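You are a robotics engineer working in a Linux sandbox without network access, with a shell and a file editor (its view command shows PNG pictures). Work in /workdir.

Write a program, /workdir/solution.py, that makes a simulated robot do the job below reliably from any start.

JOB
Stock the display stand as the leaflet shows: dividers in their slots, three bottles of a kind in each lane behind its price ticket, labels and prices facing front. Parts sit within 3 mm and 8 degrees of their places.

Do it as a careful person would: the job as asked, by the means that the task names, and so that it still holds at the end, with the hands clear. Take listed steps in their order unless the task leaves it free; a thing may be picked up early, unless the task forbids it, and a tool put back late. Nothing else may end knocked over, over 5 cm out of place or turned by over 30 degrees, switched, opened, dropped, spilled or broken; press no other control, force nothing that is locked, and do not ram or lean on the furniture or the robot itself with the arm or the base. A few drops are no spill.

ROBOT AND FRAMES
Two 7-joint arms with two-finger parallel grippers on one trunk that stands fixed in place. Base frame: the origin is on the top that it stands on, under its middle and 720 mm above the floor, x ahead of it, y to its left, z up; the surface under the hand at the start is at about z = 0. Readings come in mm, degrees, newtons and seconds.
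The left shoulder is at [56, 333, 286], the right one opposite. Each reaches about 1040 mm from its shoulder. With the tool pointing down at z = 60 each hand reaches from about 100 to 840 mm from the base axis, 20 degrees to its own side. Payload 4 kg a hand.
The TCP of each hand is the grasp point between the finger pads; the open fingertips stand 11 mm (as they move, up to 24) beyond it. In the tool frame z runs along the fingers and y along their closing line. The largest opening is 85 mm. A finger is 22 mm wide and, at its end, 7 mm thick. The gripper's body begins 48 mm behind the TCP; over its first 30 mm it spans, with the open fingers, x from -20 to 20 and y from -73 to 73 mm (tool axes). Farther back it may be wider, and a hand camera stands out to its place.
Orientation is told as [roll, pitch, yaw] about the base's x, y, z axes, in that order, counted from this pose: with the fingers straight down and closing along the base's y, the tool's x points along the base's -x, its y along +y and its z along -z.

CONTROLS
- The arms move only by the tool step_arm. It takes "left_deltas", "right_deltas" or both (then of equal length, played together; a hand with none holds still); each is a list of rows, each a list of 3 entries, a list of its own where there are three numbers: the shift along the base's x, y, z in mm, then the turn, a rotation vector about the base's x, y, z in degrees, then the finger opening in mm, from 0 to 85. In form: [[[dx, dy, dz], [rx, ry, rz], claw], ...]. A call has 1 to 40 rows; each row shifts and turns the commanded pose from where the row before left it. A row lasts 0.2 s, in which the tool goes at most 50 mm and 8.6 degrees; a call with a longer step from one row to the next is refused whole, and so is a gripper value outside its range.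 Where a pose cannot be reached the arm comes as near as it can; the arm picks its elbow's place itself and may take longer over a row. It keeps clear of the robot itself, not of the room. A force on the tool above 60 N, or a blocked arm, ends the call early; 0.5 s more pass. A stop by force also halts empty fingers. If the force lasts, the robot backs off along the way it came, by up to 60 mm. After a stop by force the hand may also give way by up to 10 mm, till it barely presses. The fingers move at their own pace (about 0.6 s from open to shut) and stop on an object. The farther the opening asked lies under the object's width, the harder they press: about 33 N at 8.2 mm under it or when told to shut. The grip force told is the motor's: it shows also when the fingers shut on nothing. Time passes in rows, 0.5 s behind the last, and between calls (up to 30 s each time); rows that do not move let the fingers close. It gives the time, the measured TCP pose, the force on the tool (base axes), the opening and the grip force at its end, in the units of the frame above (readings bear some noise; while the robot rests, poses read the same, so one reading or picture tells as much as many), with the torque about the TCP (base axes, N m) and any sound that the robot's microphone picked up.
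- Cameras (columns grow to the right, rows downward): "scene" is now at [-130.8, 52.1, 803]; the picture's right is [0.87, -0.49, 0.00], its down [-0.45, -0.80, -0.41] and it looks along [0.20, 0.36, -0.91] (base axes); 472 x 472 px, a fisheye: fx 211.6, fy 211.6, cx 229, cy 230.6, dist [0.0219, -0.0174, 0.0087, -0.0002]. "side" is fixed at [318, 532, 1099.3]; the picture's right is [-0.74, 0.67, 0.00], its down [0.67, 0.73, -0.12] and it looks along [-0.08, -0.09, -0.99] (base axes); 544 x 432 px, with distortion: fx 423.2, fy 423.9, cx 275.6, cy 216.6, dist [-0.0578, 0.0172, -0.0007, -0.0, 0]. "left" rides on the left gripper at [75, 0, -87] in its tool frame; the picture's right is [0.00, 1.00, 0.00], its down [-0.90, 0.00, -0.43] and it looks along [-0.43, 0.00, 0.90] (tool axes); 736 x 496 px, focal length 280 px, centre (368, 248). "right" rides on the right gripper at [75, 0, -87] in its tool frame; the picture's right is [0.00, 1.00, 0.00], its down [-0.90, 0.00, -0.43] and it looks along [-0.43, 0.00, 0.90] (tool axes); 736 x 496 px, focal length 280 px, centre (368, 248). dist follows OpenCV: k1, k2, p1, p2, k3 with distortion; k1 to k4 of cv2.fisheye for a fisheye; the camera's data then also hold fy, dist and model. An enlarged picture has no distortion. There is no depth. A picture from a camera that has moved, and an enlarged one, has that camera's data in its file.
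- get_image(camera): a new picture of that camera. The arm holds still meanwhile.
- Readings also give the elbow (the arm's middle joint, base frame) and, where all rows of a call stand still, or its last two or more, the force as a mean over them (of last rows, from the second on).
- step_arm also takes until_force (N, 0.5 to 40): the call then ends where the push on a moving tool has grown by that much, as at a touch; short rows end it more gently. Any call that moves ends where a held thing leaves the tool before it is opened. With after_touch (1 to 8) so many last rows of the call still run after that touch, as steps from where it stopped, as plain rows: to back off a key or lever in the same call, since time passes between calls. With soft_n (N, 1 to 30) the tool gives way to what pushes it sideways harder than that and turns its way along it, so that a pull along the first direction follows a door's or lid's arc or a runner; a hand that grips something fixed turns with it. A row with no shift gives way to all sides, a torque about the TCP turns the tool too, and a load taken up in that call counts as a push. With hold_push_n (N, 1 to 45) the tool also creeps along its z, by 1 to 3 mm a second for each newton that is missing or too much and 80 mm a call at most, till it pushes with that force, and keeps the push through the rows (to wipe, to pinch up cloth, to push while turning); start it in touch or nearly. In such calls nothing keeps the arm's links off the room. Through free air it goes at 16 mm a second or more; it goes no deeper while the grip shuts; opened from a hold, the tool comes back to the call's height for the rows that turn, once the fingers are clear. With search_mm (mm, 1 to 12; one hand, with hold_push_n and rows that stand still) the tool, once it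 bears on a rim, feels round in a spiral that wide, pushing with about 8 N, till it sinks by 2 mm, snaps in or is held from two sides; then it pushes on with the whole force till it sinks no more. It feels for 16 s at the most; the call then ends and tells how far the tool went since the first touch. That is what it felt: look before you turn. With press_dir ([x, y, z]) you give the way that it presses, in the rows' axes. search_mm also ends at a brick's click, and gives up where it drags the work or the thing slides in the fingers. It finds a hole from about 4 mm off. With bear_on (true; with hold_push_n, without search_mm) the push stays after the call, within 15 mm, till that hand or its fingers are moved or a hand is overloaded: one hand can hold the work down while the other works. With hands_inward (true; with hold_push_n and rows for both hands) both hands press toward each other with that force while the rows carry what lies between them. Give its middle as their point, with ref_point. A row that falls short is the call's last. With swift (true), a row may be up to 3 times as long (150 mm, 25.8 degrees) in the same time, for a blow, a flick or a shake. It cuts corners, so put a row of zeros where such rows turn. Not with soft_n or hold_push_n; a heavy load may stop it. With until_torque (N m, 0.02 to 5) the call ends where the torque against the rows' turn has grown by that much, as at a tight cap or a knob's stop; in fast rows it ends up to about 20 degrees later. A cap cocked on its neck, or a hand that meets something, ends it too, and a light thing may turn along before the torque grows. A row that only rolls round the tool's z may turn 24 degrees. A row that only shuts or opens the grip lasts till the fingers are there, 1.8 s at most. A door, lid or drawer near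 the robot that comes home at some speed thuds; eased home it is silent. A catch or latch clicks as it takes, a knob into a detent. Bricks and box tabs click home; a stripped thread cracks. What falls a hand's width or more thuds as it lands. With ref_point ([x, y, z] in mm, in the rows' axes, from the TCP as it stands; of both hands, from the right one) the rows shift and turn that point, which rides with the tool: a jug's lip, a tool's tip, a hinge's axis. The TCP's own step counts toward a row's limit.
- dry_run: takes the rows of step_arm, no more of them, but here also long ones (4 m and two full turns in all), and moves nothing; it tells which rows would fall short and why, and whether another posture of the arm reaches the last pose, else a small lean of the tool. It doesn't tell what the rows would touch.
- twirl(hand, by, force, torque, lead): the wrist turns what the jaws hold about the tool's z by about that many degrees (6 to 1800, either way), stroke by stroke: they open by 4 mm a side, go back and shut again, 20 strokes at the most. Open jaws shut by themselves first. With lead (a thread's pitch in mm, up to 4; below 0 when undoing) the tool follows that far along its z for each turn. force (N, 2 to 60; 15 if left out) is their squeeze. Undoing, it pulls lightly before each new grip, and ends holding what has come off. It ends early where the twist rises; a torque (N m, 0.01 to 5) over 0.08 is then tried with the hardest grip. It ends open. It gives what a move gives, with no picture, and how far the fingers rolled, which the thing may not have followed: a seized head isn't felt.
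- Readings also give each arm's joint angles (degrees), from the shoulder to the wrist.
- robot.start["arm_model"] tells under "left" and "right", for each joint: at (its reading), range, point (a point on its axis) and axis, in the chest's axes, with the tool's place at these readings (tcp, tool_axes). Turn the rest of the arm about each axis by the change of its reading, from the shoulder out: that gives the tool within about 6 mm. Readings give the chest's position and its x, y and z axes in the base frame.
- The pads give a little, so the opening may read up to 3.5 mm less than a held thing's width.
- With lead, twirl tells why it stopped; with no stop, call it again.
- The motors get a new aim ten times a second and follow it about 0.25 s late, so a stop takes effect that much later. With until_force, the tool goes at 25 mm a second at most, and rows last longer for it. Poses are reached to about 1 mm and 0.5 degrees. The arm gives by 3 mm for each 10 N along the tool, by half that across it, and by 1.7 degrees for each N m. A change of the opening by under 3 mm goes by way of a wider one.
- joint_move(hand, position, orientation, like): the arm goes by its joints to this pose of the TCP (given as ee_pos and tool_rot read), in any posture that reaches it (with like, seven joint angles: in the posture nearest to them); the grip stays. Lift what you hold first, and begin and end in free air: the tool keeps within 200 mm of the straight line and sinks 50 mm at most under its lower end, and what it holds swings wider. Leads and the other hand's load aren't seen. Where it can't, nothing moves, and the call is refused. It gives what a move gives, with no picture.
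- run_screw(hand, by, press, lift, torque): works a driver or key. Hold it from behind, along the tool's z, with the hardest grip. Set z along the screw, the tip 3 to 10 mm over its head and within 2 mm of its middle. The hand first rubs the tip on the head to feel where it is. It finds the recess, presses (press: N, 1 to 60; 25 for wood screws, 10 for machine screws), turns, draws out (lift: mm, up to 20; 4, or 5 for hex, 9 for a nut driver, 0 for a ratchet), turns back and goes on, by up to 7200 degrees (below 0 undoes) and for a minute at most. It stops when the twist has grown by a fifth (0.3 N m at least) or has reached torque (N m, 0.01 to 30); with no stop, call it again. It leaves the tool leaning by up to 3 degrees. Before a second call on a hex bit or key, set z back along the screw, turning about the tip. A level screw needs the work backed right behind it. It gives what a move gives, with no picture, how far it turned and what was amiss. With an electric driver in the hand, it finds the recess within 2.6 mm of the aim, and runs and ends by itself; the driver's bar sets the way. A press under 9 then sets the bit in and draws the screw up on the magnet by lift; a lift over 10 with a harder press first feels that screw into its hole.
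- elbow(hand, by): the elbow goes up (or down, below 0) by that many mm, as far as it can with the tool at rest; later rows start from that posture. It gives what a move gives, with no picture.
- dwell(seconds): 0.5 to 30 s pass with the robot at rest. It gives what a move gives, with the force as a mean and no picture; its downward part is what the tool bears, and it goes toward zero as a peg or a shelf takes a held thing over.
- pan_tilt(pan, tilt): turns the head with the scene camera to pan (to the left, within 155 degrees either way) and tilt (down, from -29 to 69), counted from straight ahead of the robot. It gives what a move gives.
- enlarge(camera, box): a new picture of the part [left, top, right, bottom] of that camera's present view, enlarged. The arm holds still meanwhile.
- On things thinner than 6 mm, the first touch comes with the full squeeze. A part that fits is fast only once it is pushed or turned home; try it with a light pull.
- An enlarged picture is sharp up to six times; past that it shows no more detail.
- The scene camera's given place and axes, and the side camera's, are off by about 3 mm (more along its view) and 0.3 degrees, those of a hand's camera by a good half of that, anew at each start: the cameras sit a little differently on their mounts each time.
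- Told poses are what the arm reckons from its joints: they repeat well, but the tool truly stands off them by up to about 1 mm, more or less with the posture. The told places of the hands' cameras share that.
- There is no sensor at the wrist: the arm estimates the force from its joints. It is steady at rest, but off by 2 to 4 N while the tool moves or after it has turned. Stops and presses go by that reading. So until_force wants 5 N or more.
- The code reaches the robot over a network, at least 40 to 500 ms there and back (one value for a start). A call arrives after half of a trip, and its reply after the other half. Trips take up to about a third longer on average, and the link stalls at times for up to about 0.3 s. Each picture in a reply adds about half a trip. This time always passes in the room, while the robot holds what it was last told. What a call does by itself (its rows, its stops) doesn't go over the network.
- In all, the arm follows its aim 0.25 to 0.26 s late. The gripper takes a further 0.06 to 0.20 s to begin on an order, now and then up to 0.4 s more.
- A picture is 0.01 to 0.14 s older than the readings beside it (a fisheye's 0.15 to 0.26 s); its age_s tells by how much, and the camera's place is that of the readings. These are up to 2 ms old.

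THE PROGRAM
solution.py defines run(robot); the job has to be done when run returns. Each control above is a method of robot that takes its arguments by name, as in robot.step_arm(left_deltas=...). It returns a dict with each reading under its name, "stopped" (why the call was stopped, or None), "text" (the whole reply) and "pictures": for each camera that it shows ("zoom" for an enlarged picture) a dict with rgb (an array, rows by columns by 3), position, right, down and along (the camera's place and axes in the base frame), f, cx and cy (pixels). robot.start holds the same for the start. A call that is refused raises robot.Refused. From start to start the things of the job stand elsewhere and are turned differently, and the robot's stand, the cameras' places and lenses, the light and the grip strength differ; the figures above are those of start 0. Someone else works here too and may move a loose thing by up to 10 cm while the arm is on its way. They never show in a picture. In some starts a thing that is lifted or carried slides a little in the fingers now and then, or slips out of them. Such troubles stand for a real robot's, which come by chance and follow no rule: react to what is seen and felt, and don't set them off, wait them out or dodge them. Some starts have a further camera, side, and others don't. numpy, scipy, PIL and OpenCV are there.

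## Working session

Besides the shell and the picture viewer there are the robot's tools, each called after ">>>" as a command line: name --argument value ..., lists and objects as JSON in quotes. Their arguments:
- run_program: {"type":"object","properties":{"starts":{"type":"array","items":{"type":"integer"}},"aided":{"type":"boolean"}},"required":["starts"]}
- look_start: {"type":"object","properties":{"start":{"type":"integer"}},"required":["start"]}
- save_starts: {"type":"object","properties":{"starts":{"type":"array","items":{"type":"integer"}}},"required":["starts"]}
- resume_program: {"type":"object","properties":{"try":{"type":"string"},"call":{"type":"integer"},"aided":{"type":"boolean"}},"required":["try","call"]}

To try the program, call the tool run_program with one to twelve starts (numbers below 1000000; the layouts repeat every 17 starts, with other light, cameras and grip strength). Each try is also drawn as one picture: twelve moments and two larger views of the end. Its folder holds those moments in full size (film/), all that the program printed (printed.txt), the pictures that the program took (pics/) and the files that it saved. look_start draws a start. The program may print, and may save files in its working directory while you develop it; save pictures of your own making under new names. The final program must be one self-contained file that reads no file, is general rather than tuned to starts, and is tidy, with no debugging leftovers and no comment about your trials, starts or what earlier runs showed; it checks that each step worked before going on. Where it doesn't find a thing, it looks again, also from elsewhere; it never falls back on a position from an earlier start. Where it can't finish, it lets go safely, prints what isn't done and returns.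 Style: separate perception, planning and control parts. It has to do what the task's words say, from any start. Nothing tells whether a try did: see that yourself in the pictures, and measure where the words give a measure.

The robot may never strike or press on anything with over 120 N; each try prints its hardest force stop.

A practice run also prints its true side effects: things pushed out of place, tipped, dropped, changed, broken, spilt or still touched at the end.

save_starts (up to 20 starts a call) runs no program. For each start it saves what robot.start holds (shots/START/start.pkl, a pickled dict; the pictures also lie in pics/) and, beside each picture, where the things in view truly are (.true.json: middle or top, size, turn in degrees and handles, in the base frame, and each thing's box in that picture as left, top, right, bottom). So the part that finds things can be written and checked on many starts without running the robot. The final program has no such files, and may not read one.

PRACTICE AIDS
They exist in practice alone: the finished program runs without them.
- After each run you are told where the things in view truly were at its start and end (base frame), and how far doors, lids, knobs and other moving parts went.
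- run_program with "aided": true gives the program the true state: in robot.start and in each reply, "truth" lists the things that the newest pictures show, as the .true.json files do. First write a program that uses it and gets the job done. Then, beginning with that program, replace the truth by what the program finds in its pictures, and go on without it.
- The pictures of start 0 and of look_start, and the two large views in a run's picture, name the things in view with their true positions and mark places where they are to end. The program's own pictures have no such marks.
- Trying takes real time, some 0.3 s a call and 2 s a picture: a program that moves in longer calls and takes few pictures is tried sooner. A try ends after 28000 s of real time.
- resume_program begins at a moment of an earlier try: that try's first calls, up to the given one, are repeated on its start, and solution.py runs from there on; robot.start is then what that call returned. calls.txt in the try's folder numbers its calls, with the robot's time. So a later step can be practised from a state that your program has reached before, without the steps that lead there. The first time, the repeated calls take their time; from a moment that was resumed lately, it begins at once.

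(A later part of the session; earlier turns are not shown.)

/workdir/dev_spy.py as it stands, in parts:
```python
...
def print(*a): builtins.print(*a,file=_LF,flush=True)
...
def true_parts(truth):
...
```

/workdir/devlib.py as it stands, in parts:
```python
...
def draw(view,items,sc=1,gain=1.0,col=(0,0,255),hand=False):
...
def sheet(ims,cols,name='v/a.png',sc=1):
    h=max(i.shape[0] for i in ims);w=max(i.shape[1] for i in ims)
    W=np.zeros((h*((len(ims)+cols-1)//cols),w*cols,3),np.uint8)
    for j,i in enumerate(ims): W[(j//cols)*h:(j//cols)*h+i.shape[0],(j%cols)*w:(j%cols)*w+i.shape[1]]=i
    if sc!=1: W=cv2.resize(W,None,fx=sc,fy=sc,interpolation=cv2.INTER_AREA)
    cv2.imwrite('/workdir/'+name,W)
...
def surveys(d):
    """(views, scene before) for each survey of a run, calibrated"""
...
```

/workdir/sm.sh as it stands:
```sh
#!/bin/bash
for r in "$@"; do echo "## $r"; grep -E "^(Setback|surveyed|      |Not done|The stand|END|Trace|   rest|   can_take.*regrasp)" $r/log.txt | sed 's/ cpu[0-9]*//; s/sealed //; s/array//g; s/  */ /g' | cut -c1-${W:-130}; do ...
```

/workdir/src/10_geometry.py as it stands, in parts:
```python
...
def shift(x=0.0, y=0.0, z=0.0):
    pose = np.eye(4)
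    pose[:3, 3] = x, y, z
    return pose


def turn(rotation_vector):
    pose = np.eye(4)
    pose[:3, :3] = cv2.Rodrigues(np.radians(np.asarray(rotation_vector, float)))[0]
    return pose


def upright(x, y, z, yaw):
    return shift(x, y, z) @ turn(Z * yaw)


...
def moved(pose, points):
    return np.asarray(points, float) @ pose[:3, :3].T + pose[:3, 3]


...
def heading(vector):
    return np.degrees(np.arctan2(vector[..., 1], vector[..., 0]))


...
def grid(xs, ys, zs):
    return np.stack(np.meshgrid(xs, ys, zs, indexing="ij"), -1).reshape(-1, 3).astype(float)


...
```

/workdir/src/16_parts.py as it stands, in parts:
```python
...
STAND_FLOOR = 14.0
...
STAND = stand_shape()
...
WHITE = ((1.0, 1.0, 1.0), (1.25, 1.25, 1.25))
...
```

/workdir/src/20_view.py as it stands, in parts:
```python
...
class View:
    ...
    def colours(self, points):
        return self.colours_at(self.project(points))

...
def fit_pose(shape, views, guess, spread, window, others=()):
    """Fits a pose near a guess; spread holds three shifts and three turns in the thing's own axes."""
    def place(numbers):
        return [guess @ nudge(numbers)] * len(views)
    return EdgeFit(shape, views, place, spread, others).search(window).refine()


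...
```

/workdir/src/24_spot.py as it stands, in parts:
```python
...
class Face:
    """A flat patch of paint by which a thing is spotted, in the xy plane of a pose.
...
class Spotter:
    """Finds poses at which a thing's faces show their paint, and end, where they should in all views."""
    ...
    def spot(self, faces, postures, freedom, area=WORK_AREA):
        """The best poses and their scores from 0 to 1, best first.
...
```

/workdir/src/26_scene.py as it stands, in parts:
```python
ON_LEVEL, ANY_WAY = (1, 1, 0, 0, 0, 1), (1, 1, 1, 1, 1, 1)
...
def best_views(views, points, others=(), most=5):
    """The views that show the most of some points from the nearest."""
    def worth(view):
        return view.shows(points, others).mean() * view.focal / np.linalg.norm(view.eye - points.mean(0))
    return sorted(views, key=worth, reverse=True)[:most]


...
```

>>> run_program --starts '[15,16,102,106,109,113,115,116]' --aided true

```text
start 15: the program ran to its end; ended at 722 s after 300 calls; force stops 0; side effects: none; picture: runs/019_start15/film.png
truly, at the start (base frame, mm): display stand middle [335.0, -53.0, 37.0], turned -90.0 degrees; lane divider middle [392.0, -248.0, 30.0], turned -72.0 degrees; lane divider middle [403.0, -282.0, 30.0], turned -72.0 degrees; lane divider middle [414.0, -317.0, 30.0], turned -72.0 degrees; lane divider middle [425.0, -351.0, 30.0], turned -72.0 degrees; price ticket middle [236.0, -408.0, 29.0], turned -85.0 degrees; price ticket middle [222.0, -233.0, 29.0], turned -85.0 degrees; price ticket middle [229.0, -321.0, 29.0], turned -85.0 degrees; sealed lutein bottle middle [228.0, 157.0, 51.0], turned -75.0 degrees; sealed iron bottle middle [111.0, 124.0, 57.0], turned 116.0 degrees; sealed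 fish oil bottle middle [157.0, 256.0, 47.0], turned -69.0 degrees; sealed fish oil bottle middle [328.0, 141.0, 47.0], turned -124.0 degrees; sealed lutein bottle middle [249.0, 248.0, 51.0], turned -44.0 degrees; sealed iron bottle middle [320.0, 349.0, 57.0], turned -72.0 degrees; sealed iron bottle middle [494.0, 109.0, 57.0], turned -9.0 degrees; sealed fish oil bottle middle [447.0, 191.0, 47.0], turned -170.0 degrees
truly, at the end (base frame, mm): display stand middle [335.0, -53.0, 37.0], turned -90.0 degrees; lane divider middle [392.0, -248.0, 30.0], turned -72.0 degrees; lane divider middle [403.0, -282.0, 30.0], turned -72.0 degrees; lane divider middle [414.0, -317.0, 30.0], turned -72.0 degrees; lane divider middle [425.0, -351.0, 30.0], turned -72.0 degrees; price ticket middle [236.0, -408.0, 29.0], turned -85.0 degrees; price ticket middle [222.0, -233.0, 29.0], turned -85.0 degrees; price ticket middle [229.0, -321.0, 29.0], turned -85.0 degrees; sealed lutein bottle middle [228.0, 157.0, 51.0], turned -75.0 degrees; sealed iron bottle middle [111.0, 124.0, 57.0], turned 116.0 degrees; sealed fish oil bottle middle [157.0, 256.0, 47.0], turned -69.0 degrees; sealed fish oil bottle middle [328.0, 141.0, 47.0], turned -124.0 degrees; sealed lutein bottle middle [249.0, 248.0, 51.0], turned -44.0 degrees; sealed iron bottle middle [320.0, 349.0, 57.0], turned -72.0 degrees; sealed iron bottle middle [494.0, 109.0, 57.0], turned -9.0 degrees; sealed fish oil bottle middle [447.0, 191.0, 47.0], turned -170.0 degrees

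start 16: the program ran to its end; ended at 1540 s after 746 calls; force stops 0; side effects: none; picture: runs/019_start16/film.png
truly, at the start (base frame, mm): display stand middle [245.0, -101.0, 37.0], turned -92.0 degrees; lane divider middle [319.0, -262.0, 30.0], turned -88.0 degrees; lane divider middle [320.0, -298.0, 30.0], turned -88.0 degrees; lane divider middle [321.0, -334.0, 30.0], turned -88.0 degrees; lane divider middle [323.0, -370.0, 30.0], turned -88.0 degrees; price ticket middle [142.0, -460.0, 29.0], turned -97.0 degrees; price ticket middle [163.0, -285.0, 29.0], turned -97.0 degrees; price ticket middle [153.0, -373.0, 29.0], turned -97.0 degrees; sealed lutein bottle middle [158.0, 88.0, 51.0], turned -47.0 degrees; sealed iron bottle middle [187.0, 177.0, 57.0], turned -155.0 degrees; sealed fish oil bottle middle [47.0, 230.0, 47.0], turned -101.0 degrees; sealed fish oil bottle middle [295.0, 90.0, 47.0], turned -124.0 degrees; sealed lutein bottle middle [282.0, 176.0, 51.0], turned -19.0 degrees; sealed iron bottle middle [273.0, 264.0, 57.0], turned -80.0 degrees; sealed iron bottle middle [423.0, 23.0, 57.0], turned -57.0 degrees; sealed fish oil bottle middle [387.0, 109.0, 47.0], turned 174.0 degrees
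truly, at the end (base frame, mm): display stand middle [245.0, -101.0, 37.0], turned -92.0 degrees; lane divider middle [251.0, -67.0, 36.0], turned 88.0 degrees; lane divider middle [252.0, 0.0, 36.0], turned 88.0 degrees; lane divider middle [247.0, -135.0, 36.0], turned 88.0 degrees; lane divider middle [246.0, -204.0, 36.0], turned -92.0 degrees; price ticket middle [152.0, -29.0, 35.0], turned -92.0 degrees; price ticket middle [149.0, -98.0, 35.0], turned -92.0 degrees; price ticket middle [146.0, -166.0, 35.0], turned -92.0 degrees; sealed lutein bottle middle [197.0, -99.0, 65.0], turned -91.0 degrees; sealed iron bottle middle [199.0, -32.0, 71.0], turned -92.0 degrees; sealed fish oil bottle middle [191.0, -167.0, 61.0], turned -91.0 degrees; sealed fish oil bottle middle [247.0, -169.0, 61.0], turned -93.0 degrees; sealed lutein bottle middle [249.0, -100.0, 65.0], turned -91.0 degrees; sealed iron bottle middle [251.0, -34.0, 71.0], turned -93.0 degrees; sealed iron bottle middle [305.0, -35.0, 71.0], turned -91.0 degrees; sealed fish oil bottle middle [304.0, -173.0, 61.0], turned -93.0 degrees

start 102: the program ran to its end; ended at 888 s after 582 calls; force stops 0; side effects: none; picture: runs/019_start102/film.png
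truly, at the start (base frame, mm): display stand middle [293.0, 356.0, 37.0], turned -91.0 degrees; lane divider middle [367.0, 188.0, 30.0], turned -89.0 degrees; lane divider middle [368.0, 152.0, 30.0], turned -89.0 degrees; lane divider middle [369.0, 116.0, 30.0], turned -89.0 degrees; lane divider middle [369.0, 80.0, 30.0], turned -89.0 degrees; price ticket middle [169.0, 0.0, 29.0], turned -73.0 degrees; price ticket middle [118.0, 169.0, 29.0], turned -73.0 degrees; price ticket middle [143.0, 84.0, 29.0], turned -73.0 degrees; sealed lutein bottle middle [232.0, 544.0, 51.0], turned -58.0 degrees; sealed iron bottle middle [109.0, 597.0, 57.0], turned -163.0 degrees; sealed fish oil bottle middle [213.0, 628.0, 47.0], turned -79.0 degrees; sealed fish oil bottle middle [334.0, 527.0, 47.0], turned -126.0 degrees; sealed lutein bottle middle [331.0, 627.0, 51.0], turned -29.0 degrees; sealed iron bottle middle [320.0, 713.0, 57.0], turned -82.0 degrees; sealed iron bottle middle [442.0, 531.0, 57.0], turned -27.0 degrees; sealed fish oil bottle middle [414.0, 635.0, 47.0], turned -176.0 degrees
truly, at the end (base frame, mm): display stand middle [293.0, 356.0, 37.0], turned -91.0 degrees; lane divider middle [297.0, 322.0, 36.0], turned -91.0 degrees; lane divider middle [298.0, 390.0, 36.0], turned -91.0 degrees; lane divider middle [299.0, 458.0, 36.0], turned -91.0 degrees; lane divider middle [296.0, 254.0, 36.0], turned 89.0 degrees; price ticket middle [198.0, 426.0, 35.0], turned -91.0 degrees; price ticket middle [197.0, 358.0, 35.0], turned -91.0 degrees; price ticket middle [197.0, 289.0, 35.0], turned -91.0 degrees; sealed lutein bottle middle [245.0, 358.0, 65.0], turned -90.0 degrees; sealed iron bottle middle [244.0, 425.0, 71.0], turned -91.0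 degrees; sealed fish oil bottle middle [297.0, 288.0, 61.0], turned -90.0 degrees; sealed fish oil bottle middle [239.0, 289.0, 61.0], turned -90.0 degrees; sealed lutein bottle middle [348.0, 355.0, 65.0], turned -91.0 degrees; sealed iron bottle middle [351.0, 423.0, 71.0], turned -90.0 degrees; sealed iron bottle middle [298.0, 424.0, 71.0], turned -91.0 degrees; sealed fish oil bottle middle [354.0, 286.0, 61.0], turned -90.0 degrees

start 106: the program ran to its end; ended at 1385 s after 709 calls; force stops 0; side effects: none; picture: runs/019_start106/film.png
truly, at the start (base frame, mm): display stand middle [304.0, -137.0, 37.0], turned -87.0 degrees; lane divider middle [419.0, -351.0, 30.0], turned -93.0 degrees; lane divider middle [417.0, -387.0, 30.0], turned -93.0 degrees; lane divider middle [415.0, -423.0, 30.0], turned -93.0 degrees; lane divider middle [413.0, -458.0, 30.0], turned -93.0 degrees; price ticket middle [207.0, -485.0, 29.0], turned -76.0 degrees; price ticket middle [165.0, -314.0, 29.0], turned -76.0 degrees; price ticket middle [186.0, -399.0, 29.0], turned -76.0 degrees; sealed lutein bottle middle [237.0, 40.0, 51.0], turned -50.0 degrees; sealed iron bottle middle [237.0, 127.0, 57.0], turned -155.0 degrees; sealed fish oil bottle middle [145.0, 183.0, 47.0], turned -103.0 degrees; sealed fish oil bottle middle [323.0, 40.0, 47.0], turned -125.0 degrees; sealed lutein bottle middle [317.0, 146.0, 51.0], turned -6.0 degrees; sealed iron bottle middle [323.0, 242.0, 57.0], turned -94.0 degrees; sealed iron bottle middle [410.0, 40.0, 57.0], turned -38.0 degrees; sealed fish oil bottle middle [409.0, 127.0, 47.0], turned -170.0 degrees
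truly, at the end (base frame, mm): display stand middle [305.0, -137.0, 37.0], turned -87.0 degrees; lane divider middle [314.0, -239.0, 36.0], turned -87.0 degrees; lane divider middle [311.0, -170.0, 36.0], turned -87.0 degrees; lane divider middle [307.0, -102.0, 36.0], turned -87.0 degrees; lane divider middle [302.0, -35.0, 36.0], turned 93.0 degrees; price ticket middle [206.0, -74.0, 35.0], turned -87.0 degrees; price ticket middle [208.0, -141.0, 35.0], turned -87.0 degrees; price ticket middle [212.0, -210.0, 35.0], turned -87.0 degrees; sealed lutein bottle middle [361.0, -133.0, 65.0], turned -86.0 degrees; sealed iron bottle middle [252.0, -72.0, 71.0], turned -86.0 degrees; sealed fish oil bottle middle [256.0, -207.0, 61.0], turned -86.0 degrees; sealed fish oil bottle middle [313.0, -205.0, 61.0], turned -85.0 degrees; sealed lutein bottle middle [307.0, -137.0, 65.0], turned -87.0 degrees; sealed iron bottle middle [306.0, -68.0, 71.0], turned -87.0 degrees; sealed iron bottle middle [359.0, -67.0, 71.0], turned -87.0 degrees; sealed fish oil bottle middle [369.0, -200.0, 61.0], turned -87.0 degrees

start 109: the program ran to its end; ended at 985 s after 556 calls; force stops 0; side effects: none; picture: runs/019_start109/film.png
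truly, at the start (base frame, mm): display stand middle [368.0, 358.0, 37.0], turned -95.0 degrees; lane divider middle [403.0, 133.0, 30.0], turned -109.0 degrees; lane divider middle [392.0, 99.0, 30.0], turned -109.0 degrees; lane divider middle [380.0, 65.0, 30.0], turned -109.0 degrees; lane divider middle [368.0, 31.0, 30.0], turned -109.0 degrees; price ticket middle [150.0, 56.0, 29.0], turned -71.0 degrees; price ticket middle [94.0, 223.0, 29.0], turned -71.0 degrees; price ticket middle [122.0, 139.0, 29.0], turned -71.0 degrees; sealed lutein bottle middle [132.0, 494.0, 51.0], turned -42.0 degrees; sealed iron bottle middle [117.0, 600.0, 57.0], turned 179.0 degrees; sealed fish oil bottle middle [232.0, 707.0, 47.0], turned -66.0 degrees; sealed fish oil bottle middle [323.0, 540.0, 47.0], turned -125.0 degrees; sealed lutein bottle middle [317.0, 620.0, 51.0], turned 0.0 degrees; sealed iron bottle middle [324.0, 714.0, 57.0], turned -79.0 degrees; sealed iron bottle middle [428.0, 541.0, 57.0], turned -40.0 degrees; sealed fish oil bottle middle [429.0, 634.0, 47.0], turned -172.0 degrees
truly, at the end (base frame, mm): display stand middle [368.0, 358.0, 37.0], turned -95.0 degrees; lane divider middle [363.0, 256.0, 36.0], turned 85.0 degrees; lane divider middle [370.0, 324.0, 36.0], turned -95.0 degrees; lane divider middle [375.0, 391.0, 36.0], turned -95.0 degrees; lane divider middle [381.0, 459.0, 36.0], turned 85.0 degrees; price ticket middle [278.0, 434.0, 35.0], turned -95.0 degrees; price ticket middle [273.0, 367.0, 35.0], turned -95.0 degrees; price ticket middle [266.0, 299.0, 35.0], turned -95.0 degrees; sealed lutein bottle middle [318.0, 362.0, 65.0], turned -95.0 degrees; sealed iron bottle middle [324.0, 429.0, 71.0], turned -94.0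 degrees; sealed fish oil bottle middle [423.0, 284.0, 61.0], turned -95.0 degrees; sealed fish oil bottle middle [310.0, 297.0, 61.0], turned -95.0 degrees; sealed lutein bottle middle [370.0, 357.0, 65.0], turned -95.0 degrees; sealed iron bottle middle [432.0, 420.0, 71.0], turned -95.0 degrees; sealed iron bottle middle [378.0, 426.0, 71.0], turned -95.0 degrees; sealed fish oil bottle middle [366.0, 289.0, 61.0], turned -95.0 degrees

start 113: the program ran to its end; ended at 1158 s after 648 calls; force stops 0; side effects: none; picture: runs/019_start113/film.png
truly, at the start (base frame, mm): display stand middle [285.0, 363.0, 37.0], turned -91.0 degrees; lane divider middle [393.0, 145.0, 30.0], turned -92.0 degrees; lane divider middle [392.0, 109.0, 30.0], turned -92.0 degrees; lane divider middle [391.0, 73.0, 30.0], turned -92.0 degrees; lane divider middle [390.0, 37.0, 30.0], turned -92.0 degrees; price ticket middle [208.0, 39.0, 29.0], turned -58.0 degrees; price ticket middle [114.0, 187.0, 29.0], turned -58.0 degrees; price ticket middle [161.0, 113.0, 29.0], turned -58.0 degrees; sealed lutein bottle middle [227.0, 557.0, 51.0], turned -29.0 degrees; sealed iron bottle middle [130.0, 608.0, 57.0], turned -18.0 degrees; sealed fish oil bottle middle [222.0, 646.0, 47.0], turned -46.0 degrees; sealed fish oil bottle middle [329.0, 537.0, 47.0], turned -130.0 degrees; sealed lutein bottle middle [369.0, 630.0, 51.0], turned -20.0 degrees; sealed iron bottle middle [326.0, 708.0, 57.0], turned -92.0 degrees; sealed iron bottle middle [438.0, 508.0, 57.0], turned -19.0 degrees; sealed fish oil bottle middle [466.0, 628.0, 47.0], turned 176.0 degrees
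truly, at the end (base frame, mm): display stand middle [285.0, 363.0, 37.0], turned -91.0 degrees; lane divider middle [289.0, 329.0, 36.0], turned 89.0 degrees; lane divider middle [288.0, 261.0, 36.0], turned -91.0 degrees; lane divider middle [290.0, 396.0, 36.0], turned -91.0 degrees; lane divider middle [290.0, 465.0, 36.0], turned -91.0 degrees; price ticket middle [190.0, 432.0, 35.0], turned -91.0 degrees; price ticket middle [190.0, 363.0, 35.0], turned -90.0 degrees; price ticket middle [188.0, 295.0, 35.0], turned -91.0 degrees; sealed lutein bottle middle [237.0, 364.0, 65.0], turned -88.0 degrees; sealed iron bottle middle [236.0, 431.0, 71.0], turned -90.0 degrees; sealed fish oil bottle middle [289.0, 294.0, 61.0], turned -89.0 degrees; sealed fish oil bottle middle [231.0, 294.0, 61.0], turned -89.0 degrees; sealed lutein bottle middle [289.0, 363.0, 65.0], turned -89.0 degrees; sealed iron bottle middle [289.0, 430.0, 71.0], turned -91.0 degrees; sealed iron bottle middle [342.0, 429.0, 71.0], turned -90.0 degrees; sealed fish oil bottle middle [345.0, 293.0, 61.0], turned -91.0 degrees

start 115: the program ran to its end; ended at 646 s after 299 calls; force stops 0; side effects: none; picture: runs/019_start115/film.png
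truly, at the start (base frame, mm): display stand middle [276.0, 167.0, 37.0], turned -5.0 degrees; lane divider middle [361.0, -23.0, 30.0], turned -82.0 degrees; lane divider middle [366.0, -59.0, 30.0], turned -82.0 degrees; lane divider middle [371.0, -94.0, 30.0], turned -82.0 degrees; lane divider middle [376.0, -130.0, 30.0], turned -82.0 degrees; price ticket middle [187.0, -193.0, 29.0], turned -62.0 degrees; price ticket middle [103.0, -38.0, 29.0], turned -62.0 degrees; price ticket middle [145.0, -115.0, 29.0], turned -62.0 degrees; sealed lutein bottle middle [247.0, 334.0, 51.0], turned -49.0 degrees; sealed iron bottle middle [230.0, 431.0, 57.0], turned -161.0 degrees; sealed fish oil bottle middle [135.0, 410.0, 47.0], turned -101.0 degrees; sealed fish oil bottle middle [337.0, 346.0, 47.0], turned -106.0 degrees; sealed lutein bottle middle [328.0, 439.0, 51.0], turned 1.0 degrees; sealed iron bottle middle [329.0, 542.0, 57.0], turned -84.0 degrees; sealed iron bottle middle [424.0, 341.0, 57.0], turned -37.0 degrees; sealed fish oil bottle middle [422.0, 430.0, 47.0], turned -175.0 degrees
truly, at the end (base frame, mm): display stand middle [276.0, 167.0, 37.0], turned -5.0 degrees; lane divider middle [361.0, -23.0, 30.0], turned -82.0 degrees; lane divider middle [366.0, -59.0, 30.0], turned -82.0 degrees; lane divider middle [371.0, -94.0, 30.0], turned -82.0 degrees; lane divider middle [376.0, -130.0, 30.0], turned -82.0 degrees; price ticket middle [187.0, -193.0, 29.0], turned -62.0 degrees; price ticket middle [103.0, -38.0, 29.0], turned -62.0 degrees; price ticket middle [145.0, -115.0, 29.0], turned -62.0 degrees; sealed lutein bottle middle [247.0, 334.0, 51.0], turned -49.0 degrees; sealed iron bottle middle [230.0, 431.0, 57.0],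 turned -161.0 degrees; sealed fish oil bottle middle [135.0, 410.0, 47.0], turned -101.0 degrees; sealed fish oil bottle middle [337.0, 346.0, 47.0], turned -106.0 degrees; sealed lutein bottle middle [328.0, 439.0, 51.0], turned 1.0 degrees; sealed iron bottle middle [329.0, 542.0, 57.0], turned -84.0 degrees; sealed iron bottle middle [424.0, 341.0, 57.0], turned -37.0 degrees; sealed fish oil bottle middle [422.0, 430.0, 47.0], turned -175.0 degrees

start 116: the program ran to its end; ended at 1003 s after 557 calls; force stops 0; side effects: none; picture: runs/019_start116/film.png
truly, at the start (base frame, mm): display stand middle [298.0, -44.0, 37.0], turned -84.0 degrees; lane divider middle [375.0, -230.0, 30.0], turned -89.0 degrees; lane divider middle [375.0, -266.0, 30.0], turned -89.0 degrees; lane divider middle [376.0, -302.0, 30.0], turned -89.0 degrees; lane divider middle [376.0, -338.0, 30.0], turned -89.0 degrees; price ticket middle [174.0, -397.0, 29.0], turned -105.0 degrees; price ticket middle [219.0, -227.0, 29.0], turned -105.0 degrees; price ticket middle [196.0, -312.0, 29.0], turned -105.0 degrees; sealed lutein bottle middle [225.0, 149.0, 51.0], turned -47.0 degrees; sealed iron bottle middle [135.0, 188.0, 57.0], turned -134.0 degrees; sealed fish oil bottle middle [205.0, 310.0, 47.0], turned -91.0 degrees; sealed fish oil bottle middle [323.0, 140.0, 47.0], turned -125.0 degrees; sealed lutein bottle middle [322.0, 224.0, 51.0], turned -13.0 degrees; sealed iron bottle middle [319.0, 313.0, 57.0], turned -85.0 degrees; sealed iron bottle middle [431.0, 131.0, 57.0], turned -9.0 degrees; sealed fish oil bottle middle [411.0, 231.0, 47.0], turned -165.0 degrees
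truly, at the end (base frame, mm): display stand middle [298.0, -44.0, 37.0], turned -84.0 degrees; lane divider middle [291.0, 58.0, 36.0], turned 96.0 degrees; lane divider middle [299.0, -10.0, 36.0], turned 96.0 degrees; lane divider middle [306.0, -77.0, 36.0], turned 96.0 degrees; lane divider middle [314.0, -145.0, 36.0], turned 96.0 degrees; price ticket middle [195.0, 13.0, 35.0], turned -84.0 degrees; price ticket middle [203.0, -55.0, 35.0], turned -84.0 degrees; price ticket middle [210.0, -122.0, 35.0], turned -84.0 degrees; sealed lutein bottle middle [301.0, -44.0, 65.0], turned -83.0 degrees; sealed iron bottle middle [241.0, 20.0, 71.0], turned -84.0 degrees; sealed fish oil bottle middle [254.0, -116.0, 61.0], turned -83.0 degrees; sealed fish oil bottle middle [310.0, -111.0, 61.0], turned -84.0 degrees; sealed lutein bottle middle [353.0, -37.0, 65.0], turned -85.0 degrees; sealed iron bottle middle [294.0, 24.0, 71.0], turned -84.0 degrees; sealed iron bottle middle [347.0, 31.0, 71.0], turned -84.0 degrees; sealed fish oil bottle middle [366.0, -106.0, 61.0], turned -84.0 degrees
```

```bash
cd /workdir; ./sm.sh runs/019_*; grep mount runs/019_*/log.txt
```

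```text
## runs/019_start102
surveyed [60 113s] []
 can_take True right iron ticket [168. 0. 29.] g6 w2/14 lean0 regrasp twist 42.3
 can_take True left iron ticket [425. 56. 292.] g34 w2/14 lean120 regrasp twist 10.1
 can_take True right iron ticket [432. -62. 321.] g8 w2/14 lean20 regrasp twist 14.7
The stand is stocked.
END [582 888s]
## runs/019_start106
surveyed [61 130s] []
 can_take False left iron ticket [ 205. -485. 29.] g22 w2/14 lean30 regrasp twist 30.2
 can_take True right iron ticket [ 205. -485. 29.] g16 w2/14 lean30 regrasp twist 4.3
 can_take True left iron ticket [346. -62. 332.] g34 w2/14 lean120 regrasp twist 36.9
 can_take True right iron ticket [427. -94. 286.] g6 w2/14 lean0 regrasp twist 23.3
 can_take True left lutein ticket [ 164. -314. 29.] g85 w60/72 lean60 regrasp twist 5.1
 can_take True right lutein ticket [408. 95. 279.] g43 w2/14 lean150 regrasp twist 15.0
 can_take True left lutein ticket [395. 26. 302.] g16 w2/14 lean30 regrasp twist 14.1
Setback: the iron bottle slipped out of the left hand
surveyed [403 819s] []
Setback: the iron bottle slipped out of the right hand
surveyed [461 956s] []
The stand is stocked.
END [709 1385s]
## runs/019_start109
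surveyed [61 134s] []
The stand is stocked.
END [556 985s]
## runs/019_start113
surveyed [60 124s] []
Setback: the fish oil bottle slipped out of the left hand
surveyed [577 988s] [] 
 fish oil bottle [388. 613. 27.] terr [ 0.8 1.7 -0.7] yaw -179 tilt 90/90 
 TRUE fish oil bottle [387.0, 611.0, 28.0] tilt 90
 can_take True left fish oil bottle [388. 613. 27.] g53 w39/47 lean60 regrasp twist 4.3
 can_take True left fish oil bottle [386. 612. 27.] g62 w39/47 lean60 regrasp twist 15.0
 rest [595 1047s] (([555., 115., 0.]), ([0., 0., 1.]))
The stand is stocked.
END [648 1158s]
## runs/019_start115
surveyed [38 73s] ['the stand']
surveyed [64 131s] ['the stand']
Setback: not found: the stand
surveyed [97 198s] ['the stand']
surveyed [123 261s] ['the stand']
Setback: not found: the stand
surveyed [157 331s] ['the stand']
surveyed [182 390s] ['the stand']
Setback: not found: the stand
surveyed [215 458s] ['the stand']
surveyed [240 516s] ['the stand']
Setback: not found: the stand
surveyed [274 587s] ['the stand']
surveyed [299 645s] ['the stand']
Setback: not found: the stand
Not done: the stand was not found.
END [299 645s]
## runs/019_start116
surveyed [59 122s] []
 can_take False left iron ticket [ 173. -396. 29.] g21 w2/14 lean20 regrasp twist 35.4
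 can_take False left iron ticket [ 173. -396. 29.] g5 w2/14 lean10 regrasp twist 35.4
 can_take False left iron ticket [ 173. -396. 29.] g3 w2/14 lean30 regrasp twist 35.4
 can_take False left iron ticket [ 173. -396. 29.] g20 w2/14 lean10 regrasp twist 35.4
 can_take False left iron ticket [ 173. -396. 29.] g22 w2/14 lean30 regrasp twist 35.4
 can_take True right iron ticket [ 173. -396. 29.] g15 w2/14 lean40 regrasp twist 2.9
 can_take True left iron ticket [384. -36. 284.] g35 w2/14 lean120 regrasp twist 49.5
 can_take True right iron ticket [427. -92. 286.] g6 w2/14 lean0 regrasp twist 17.7
The stand is stocked.
END [557 1003s]
## runs/019_start15
surveyed [37 80s] ['the stand']
surveyed [63 147s] ['the stand']
Setback: not found: the stand
surveyed [97 222s] ['the stand']
surveyed [122 288s] ['the stand']
Setback: not found: the stand
surveyed [156 367s] ['the stand']
surveyed [181 432s] ['the stand']
Setback: not found: the stand
surveyed [216 515s] ['the stand']
surveyed [241 578s] ['the stand']
Setback: not found: the stand
surveyed [275 659s] ['the stand']
surveyed [300 722s] ['the stand']
Setback: not found: the stand
Not done: the stand was not found.
END [300 722s]
## runs/019_start16
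surveyed [60 132s] []
 can_take False left iron ticket [ 141. -460. 29.] g21 w2/14 lean20 regrasp twist 4.0
 can_take True right iron ticket [ 141. -460. 29.] g16 w2/14 lean30 regrasp twist 3.5
 can_take True left iron ticket [344. -61. 334.] g34 w2/14 lean120 regrasp twist 39.8
 can_take True right iron ticket [427. -92. 283.] g6 w2/14 lean0 regrasp twist 13.2
 can_take True left lutein ticket [ 162. -287. 29.] g21 w2/14 lean20 regrasp twist 3.1
 can_take True right lutein ticket [423. 104. 321.] g26 w2/14 lean120 regrasp twist 56.8
 can_take True left lutein ticket [440. 54. 319.] g19 w2/14 lean0 regrasp twist 18.5
 can_take True right fish oil ticket [ 152. -372. 29.] g14 w2/14 lean50 regrasp twist 5.9
 can_take True left fish oil ticket [371. 19. 266.] g35 w2/14 lean120 regrasp twist 53.6
 can_take True right fish oil ticket [393. 65. 286.] g26 w2/14 lean120 regrasp twist 2.6
 can_take True left fish oil ticket [389. 113. 257.] g19 w2/14 lean0 regrasp twist 32.3
Setback: the stand does not look as it should
surveyed [536 1156s] []
The stand is stocked.
END [746 1540s]
runs/019_start102/log.txt:mount [ 0.91 -0.4   0.57] [-0.06  0.14  0.05] 0.58
runs/019_start102/log.txt:mount [-1.24 -0.69 -0.3 ] [-0.06 -0.09  0.18] 0.17
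runs/019_start106/log.txt:mount [ 2.4   1.17 -0.49] [-0.1  -0.01  0.11] 0.24
runs/019_start106/log.txt:mount [ 1.27 -0.39  2.91] [-0.03 -0.16 -0.18] 0.38
runs/019_start109/log.txt:mount [ 1.27 -0.92 -2.15] [ 0.    0.04 -0.09] 0.24
runs/019_start109/log.txt:mount [ 1.51  0.85 -0.69] [-0.07  0.06 -0.06] 0.41
runs/019_start113/log.txt:mount [-1.36  2.45  1.04] [-0.13  0.03  0.02] 0.26
runs/019_start113/log.txt:mount [ 0.09 -1.33  0.16] [-0.27 -0.1   0.14] 0.35
runs/019_start116/log.txt:mount [ 0.6  -0.78  1.03] [-0.1  -0.25 -0.2 ] 0.3
runs/019_start116/log.txt:mount [ 1.03  0.09 -0.32] [-0.15  0.05  0.11] 0.19
runs/019_start16/log.txt:mount [ 0.55 -1.97  2.54] [-0.01  0.02 -0.  ] 0.32
runs/019_start16/log.txt:mount [-0.15  0.48 -3.8 ] [0.19 0.08 0.13] 0.27
```

```bash
cd /workdir && cat > t41.py <<'E'
exec(open('devlib.py').read())
ims=[]
for d in sys.argv[1:]:
    V=next(surveys(d)); S=next(s for s in (true_parts(v.l['truth'])[0] for v in V) if s is not None)
    print(d,[v.white for v in V[::8]])
    B=best_views(V,moved(S,STAND.core),most=4)
    for v in B:
        f=fit_pose(STAND,[v],S,(3.5,3.5,3,.2,.2,1),12); print('  ',v.l['side'],'%.2f'%f.support,f.numbers, np.median(v.colours(moved(S,grid(range(-90,90,10),range(-60,60,10),[14]))),axis=0)/v.white)
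    sp=Spotter(V); r=sp.spot([Face(WHITE, upright(0, 0, STAND_FLOOR, 90), (170, 232), "band"),Face(WHITE, shift(z=48) @ turn(X * 14), (232, 209), "band")],[np.eye(4)],ON_LEVEL)
    print('  true',S[:2,3],heading(S[:3,0]),[(p[:2,3].round(),round(heading(p[:3,0])),round(s,2)) for p,s in r[:2]])
    ims+=[draw(v,[]) for v in B[:2]]
sheet(ims,2)
E
python3 t41.py runs/019_start15 runs/019_start115
```

```text
runs/019_start15 [array([212., 211., 198.], dtype=float32), array([233., 225., 207.], dtype=float32)]
   right 0.83 [ 1.26 -3.66 -1.36 -0.09 -0.06 -0.54] [0.77 0.82 0.88]
   right 0.89 [ 2.78  0.6  -1.89 -0.06 -0.04 -0.54] [0.71 0.74 0.8 ]
   right 0.91 [-1.85 -0.34 -1.01 -0.04  0.01 -0.52] [0.68 0.72 0.77]
   right 0.94 [ 0.85 -3.07 -0.29 -0.02  0.05 -0.6 ] [0.7  0.74 0.8 ]
  true [335. -53.] -90.0 [(array([ 648., -239.]), -96, np.float64(0.19)), (array([ 648., -240.]), -94, np.float64(0.19))]
runs/019_start115 [array([254., 238., 214.], dtype=float32), array([243., 229., 214.], dtype=float32)]
   left 0.91 [ 1.64 -0.92 -3.98  0.02 -0.04  0.26] [0.74 0.77 0.84]
   left 0.89 [ 0.15  2.18 -4.05  0.01  0.02  0.19] [0.78 0.81 0.88]
   left 0.91 [-1.95 -0.34 -3.94 -0.01  0.01  0.19] [0.75 0.79 0.85]
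   left 0.89 [-1.08 -0.64 -3.49 -0.07 -0.07  0.3 ] [0.77 0.8  0.86]
  true [276. 167.] -5.0 [(array([659., 123.]), 12, np.float64(0.21)), (array([658., 122.]), 12, np.float64(0.2))]
```

View /workdir/v/a.png

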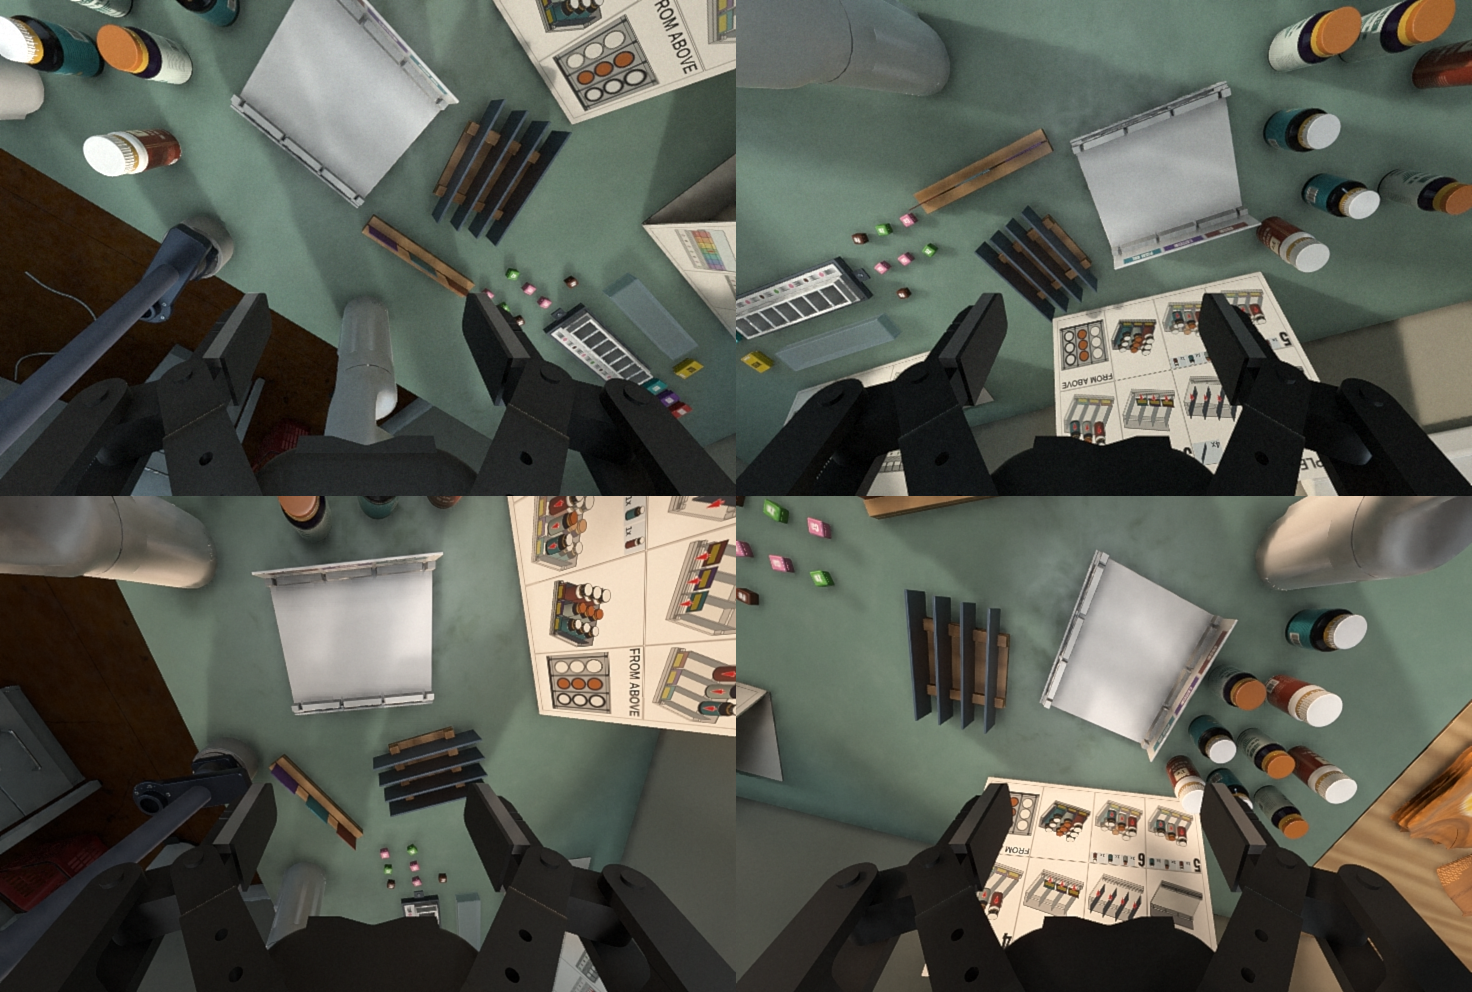

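```bash
cd /workdir && ls shots | tr '\n' ' '; ls shots/1 shots/1/pics; cat t16.py
```

```text
0 1 10 11 12 13 14 15 16 2 3 4 5 6 7 8 9 shots/1:
pics
start.pkl

shots/1/pics:
000_left.json
000_left.png
000_left.true.json
000_right.json
000_right.png
000_right.true.json
000_scene.json
000_scene.png
000_scene.true.json
000_side.json
000_side.png
000_side.true.json
exec(open('devlib.py').read())
_c=Scene._credibility; R={}
def c(s,p,v): R[id(p)]=r=_c(s,p,v); return r
Scene._credibility=c
for d in sys.argv[1:]:
    t0=time.time()
    V=next(surveys(d)); S,P=all_truth(V) if V[0].l['truth'] else (None,[])
    st=find_stand(V); pr=read_lanes(V,st)
    sc=Scene(st,pr); sc.survey(V)
    E=sorted(round(min([p.miss(q)[0] for q in P if q.shape is p.shape],default=0),1) for p in sc.parts)
    print(d[5:],pr==PRODUCTS,'missing',sorted({p.name for p in sc.places if sc.missing(p)}),'%.0fs'%(time.time()-t0),'worst',*E[-3:],'cred',*['%.2f %s'%x for x in sorted((R[id(p)],p.name) for p in sc.parts)[:2]],'tilted',[p.name for p in sc.parts if p.tilt>1])
```

>>> save_starts --starts '[200,201,202,203,204,205,206,207,208,209,210,211,212,213,214,215,216,217,218,219]'

```text
shots/200: start.pkl, pics/000_scene.true.json, pics/000_right.true.json, pics/000_left.true.json, pics/000_side.true.json
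shots/201: start.pkl, pics/000_scene.true.json, pics/000_right.true.json, pics/000_left.true.json, pics/000_side.true.json
shots/202: start.pkl, pics/000_scene.true.json, pics/000_right.true.json, pics/000_left.true.json, pics/000_side.true.json
shots/203: start.pkl, pics/000_scene.true.json, pics/000_right.true.json, pics/000_left.true.json, pics/000_side.true.json
shots/204: start.pkl, pics/000_scene.true.json, pics/000_right.true.json, pics/000_left.true.json, pics/000_side.true.json
shots/205: start.pkl, pics/000_scene.true.json, pics/000_right.true.json, pics/000_left.true.json, pics/000_side.true.json
shots/206: start.pkl, pics/000_scene.true.json, pics/000_right.true.json, pics/000_left.true.json, pics/000_side.true.json
shots/207: start.pkl, pics/000_scene.true.json, pics/000_right.true.json, pics/000_left.true.json, pics/000_side.true.json
shots/208: start.pkl, pics/000_scene.true.json, pics/000_right.true.json, pics/000_left.true.json, pics/000_side.true.json
shots/209: start.pkl, pics/000_scene.true.json, pics/000_right.true.json, pics/000_left.true.json, pics/000_side.true.json
shots/210: start.pkl, pics/000_scene.true.json, pics/000_right.true.json, pics/000_left.true.json, pics/000_side.true.json
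shots/211: start.pkl, pics/000_scene.true.json, pics/000_right.true.json, pics/000_left.true.json, pics/000_side.true.json
shots/212: start.pkl, pics/000_scene.true.json, pics/000_right.true.json, pics/000_left.true.json, pics/000_side.true.json
shots/213: start.pkl, pics/000_scene.true.json, pics/000_right.true.json, pics/000_left.true.json, pics/000_side.true.json
shots/214: start.pkl, pics/000_scene.true.json, pics/000_right.true.json, pics/000_left.true.json, pics/000_side.true.json
shots/215: start.pkl, pics/000_scene.true.json, pics/000_right.true.json, pics/000_left.true.json, pics/000_side.true.json
shots/216: start.pkl, pics/000_scene.true.json, pics/000_right.true.json, pics/000_left.true.json, pics/000_side.true.json
shots/217: start.pkl, pics/000_scene.true.json, pics/000_right.true.json, pics/000_left.true.json, pics/000_side.true.json
shots/218: start.pkl, pics/000_scene.true.json, pics/000_right.true.json, pics/000_left.true.json, pics/000_side.true.json
shots/219: start.pkl, pics/000_scene.true.json, pics/000_right.true.json, pics/000_left.true.json, pics/000_side.true.json
```

>>> save_starts --starts '[220,221,222,223,224,225,226,227,228,229,230,231,232,233,234,235,236,237,238,239]'

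```text
shots/220: start.pkl, pics/000_scene.true.json, pics/000_right.true.json, pics/000_left.true.json, pics/000_side.true.json
shots/221: start.pkl, pics/000_scene.true.json, pics/000_right.true.json, pics/000_left.true.json, pics/000_side.true.json
shots/222: start.pkl, pics/000_scene.true.json, pics/000_right.true.json, pics/000_left.true.json, pics/000_side.true.json
shots/223: start.pkl, pics/000_scene.true.json, pics/000_right.true.json, pics/000_left.true.json, pics/000_side.true.json
shots/224: start.pkl, pics/000_scene.true.json, pics/000_right.true.json, pics/000_left.true.json, pics/000_side.true.json
shots/225: start.pkl, pics/000_scene.true.json, pics/000_right.true.json, pics/000_left.true.json, pics/000_side.true.json
shots/226: start.pkl, pics/000_scene.true.json, pics/000_right.true.json, pics/000_left.true.json, pics/000_side.true.json
shots/227: start.pkl, pics/000_scene.true.json, pics/000_right.true.json, pics/000_left.true.json, pics/000_side.true.json
shots/228: start.pkl, pics/000_scene.true.json, pics/000_right.true.json, pics/000_left.true.json, pics/000_side.true.json
shots/229: start.pkl, pics/000_scene.true.json, pics/000_right.true.json, pics/000_left.true.json, pics/000_side.true.json
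shots/230: start.pkl, pics/000_scene.true.json, pics/000_right.true.json, pics/000_left.true.json, pics/000_side.true.json
shots/231: start.pkl, pics/000_scene.true.json, pics/000_right.true.json, pics/000_left.true.json, pics/000_side.true.json
shots/232: start.pkl, pics/000_scene.true.json, pics/000_right.true.json, pics/000_left.true.json, pics/000_side.true.json
shots/233: start.pkl, pics/000_scene.true.json, pics/000_right.true.json, pics/000_left.true.json, pics/000_side.true.json
shots/234: start.pkl, pics/000_scene.true.json, pics/000_right.true.json, pics/000_left.true.json, pics/000_side.true.json
shots/235: start.pkl, pics/000_scene.true.json, pics/000_right.true.json, pics/000_left.true.json, pics/000_side.true.json
shots/236: start.pkl, pics/000_scene.true.json, pics/000_right.true.json, pics/000_left.true.json, pics/000_side.true.json
shots/237: start.pkl, pics/000_scene.true.json, pics/000_right.true.json, pics/000_left.true.json, pics/000_side.true.json
shots/238: start.pkl, pics/000_scene.true.json, pics/000_right.true.json, pics/000_left.true.json, pics/000_side.true.json
shots/239: start.pkl, pics/000_scene.true.json, pics/000_right.true.json, pics/000_left.true.json, pics/000_side.true.json
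```

>>> save_starts --starts '[240,241,242,243,244,245,246,247,248,249,250,251,252,253,254,255,256,257,258,259]'

```text
shots/240: start.pkl, pics/000_scene.true.json, pics/000_right.true.json, pics/000_left.true.json, pics/000_side.true.json
shots/241: start.pkl, pics/000_scene.true.json, pics/000_right.true.json, pics/000_left.true.json, pics/000_side.true.json
shots/242: start.pkl, pics/000_scene.true.json, pics/000_right.true.json, pics/000_left.true.json, pics/000_side.true.json
shots/243: start.pkl, pics/000_scene.true.json, pics/000_right.true.json, pics/000_left.true.json, pics/000_side.true.json
shots/244: start.pkl, pics/000_scene.true.json, pics/000_right.true.json, pics/000_left.true.json, pics/000_side.true.json
shots/245: start.pkl, pics/000_scene.true.json, pics/000_right.true.json, pics/000_left.true.json, pics/000_side.true.json
shots/246: start.pkl, pics/000_scene.true.json, pics/000_right.true.json, pics/000_left.true.json, pics/000_side.true.json
shots/247: start.pkl, pics/000_scene.true.json, pics/000_right.true.json, pics/000_left.true.json, pics/000_side.true.json
shots/248: start.pkl, pics/000_scene.true.json, pics/000_right.true.json, pics/000_left.true.json, pics/000_side.true.json
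shots/249: start.pkl, pics/000_scene.true.json, pics/000_right.true.json, pics/000_left.true.json, pics/000_side.true.json
shots/250: start.pkl, pics/000_scene.true.json, pics/000_right.true.json, pics/000_left.true.json, pics/000_side.true.json
shots/251: start.pkl, pics/000_scene.true.json, pics/000_right.true.json, pics/000_left.true.json, pics/000_side.true.json
shots/252: start.pkl, pics/000_scene.true.json, pics/000_right.true.json, pics/000_left.true.json, pics/000_side.true.json
shots/253: start.pkl, pics/000_scene.true.json, pics/000_right.true.json, pics/000_left.true.json, pics/000_side.true.json
shots/254: start.pkl, pics/000_scene.true.json, pics/000_right.true.json, pics/000_left.true.json, pics/000_side.true.json
shots/255: start.pkl, pics/000_scene.true.json, pics/000_right.true.json, pics/000_left.true.json, pics/000_side.true.json
shots/256: start.pkl, pics/000_scene.true.json, pics/000_right.true.json, pics/000_left.true.json, pics/000_side.true.json
shots/257: start.pkl, pics/000_scene.true.json, pics/000_right.true.json, pics/000_left.true.json, pics/000_side.true.json
shots/258: start.pkl, pics/000_scene.true.json, pics/000_right.true.json, pics/000_left.true.json, pics/000_side.true.json
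shots/259: start.pkl, pics/000_scene.true.json, pics/000_right.true.json, pics/000_left.true.json, pics/000_side.true.json
```

```bash
cd /workdir && python3 - <<'E'
exec(open('devlib.py').read())
ims=[]
for s in range(200,260):
    im=cv2.imread(f'shots/{s}/pics/000_right.png')[:330]; im=cv2.resize(im,(300,135),interpolation=cv2.INTER_AREA)
    cv2.putText(im,str(s),(3,128),0,0.6,(0,255,255),2); ims.append(im)
sheet(ims,6)
E
```

```text
(no output)
```

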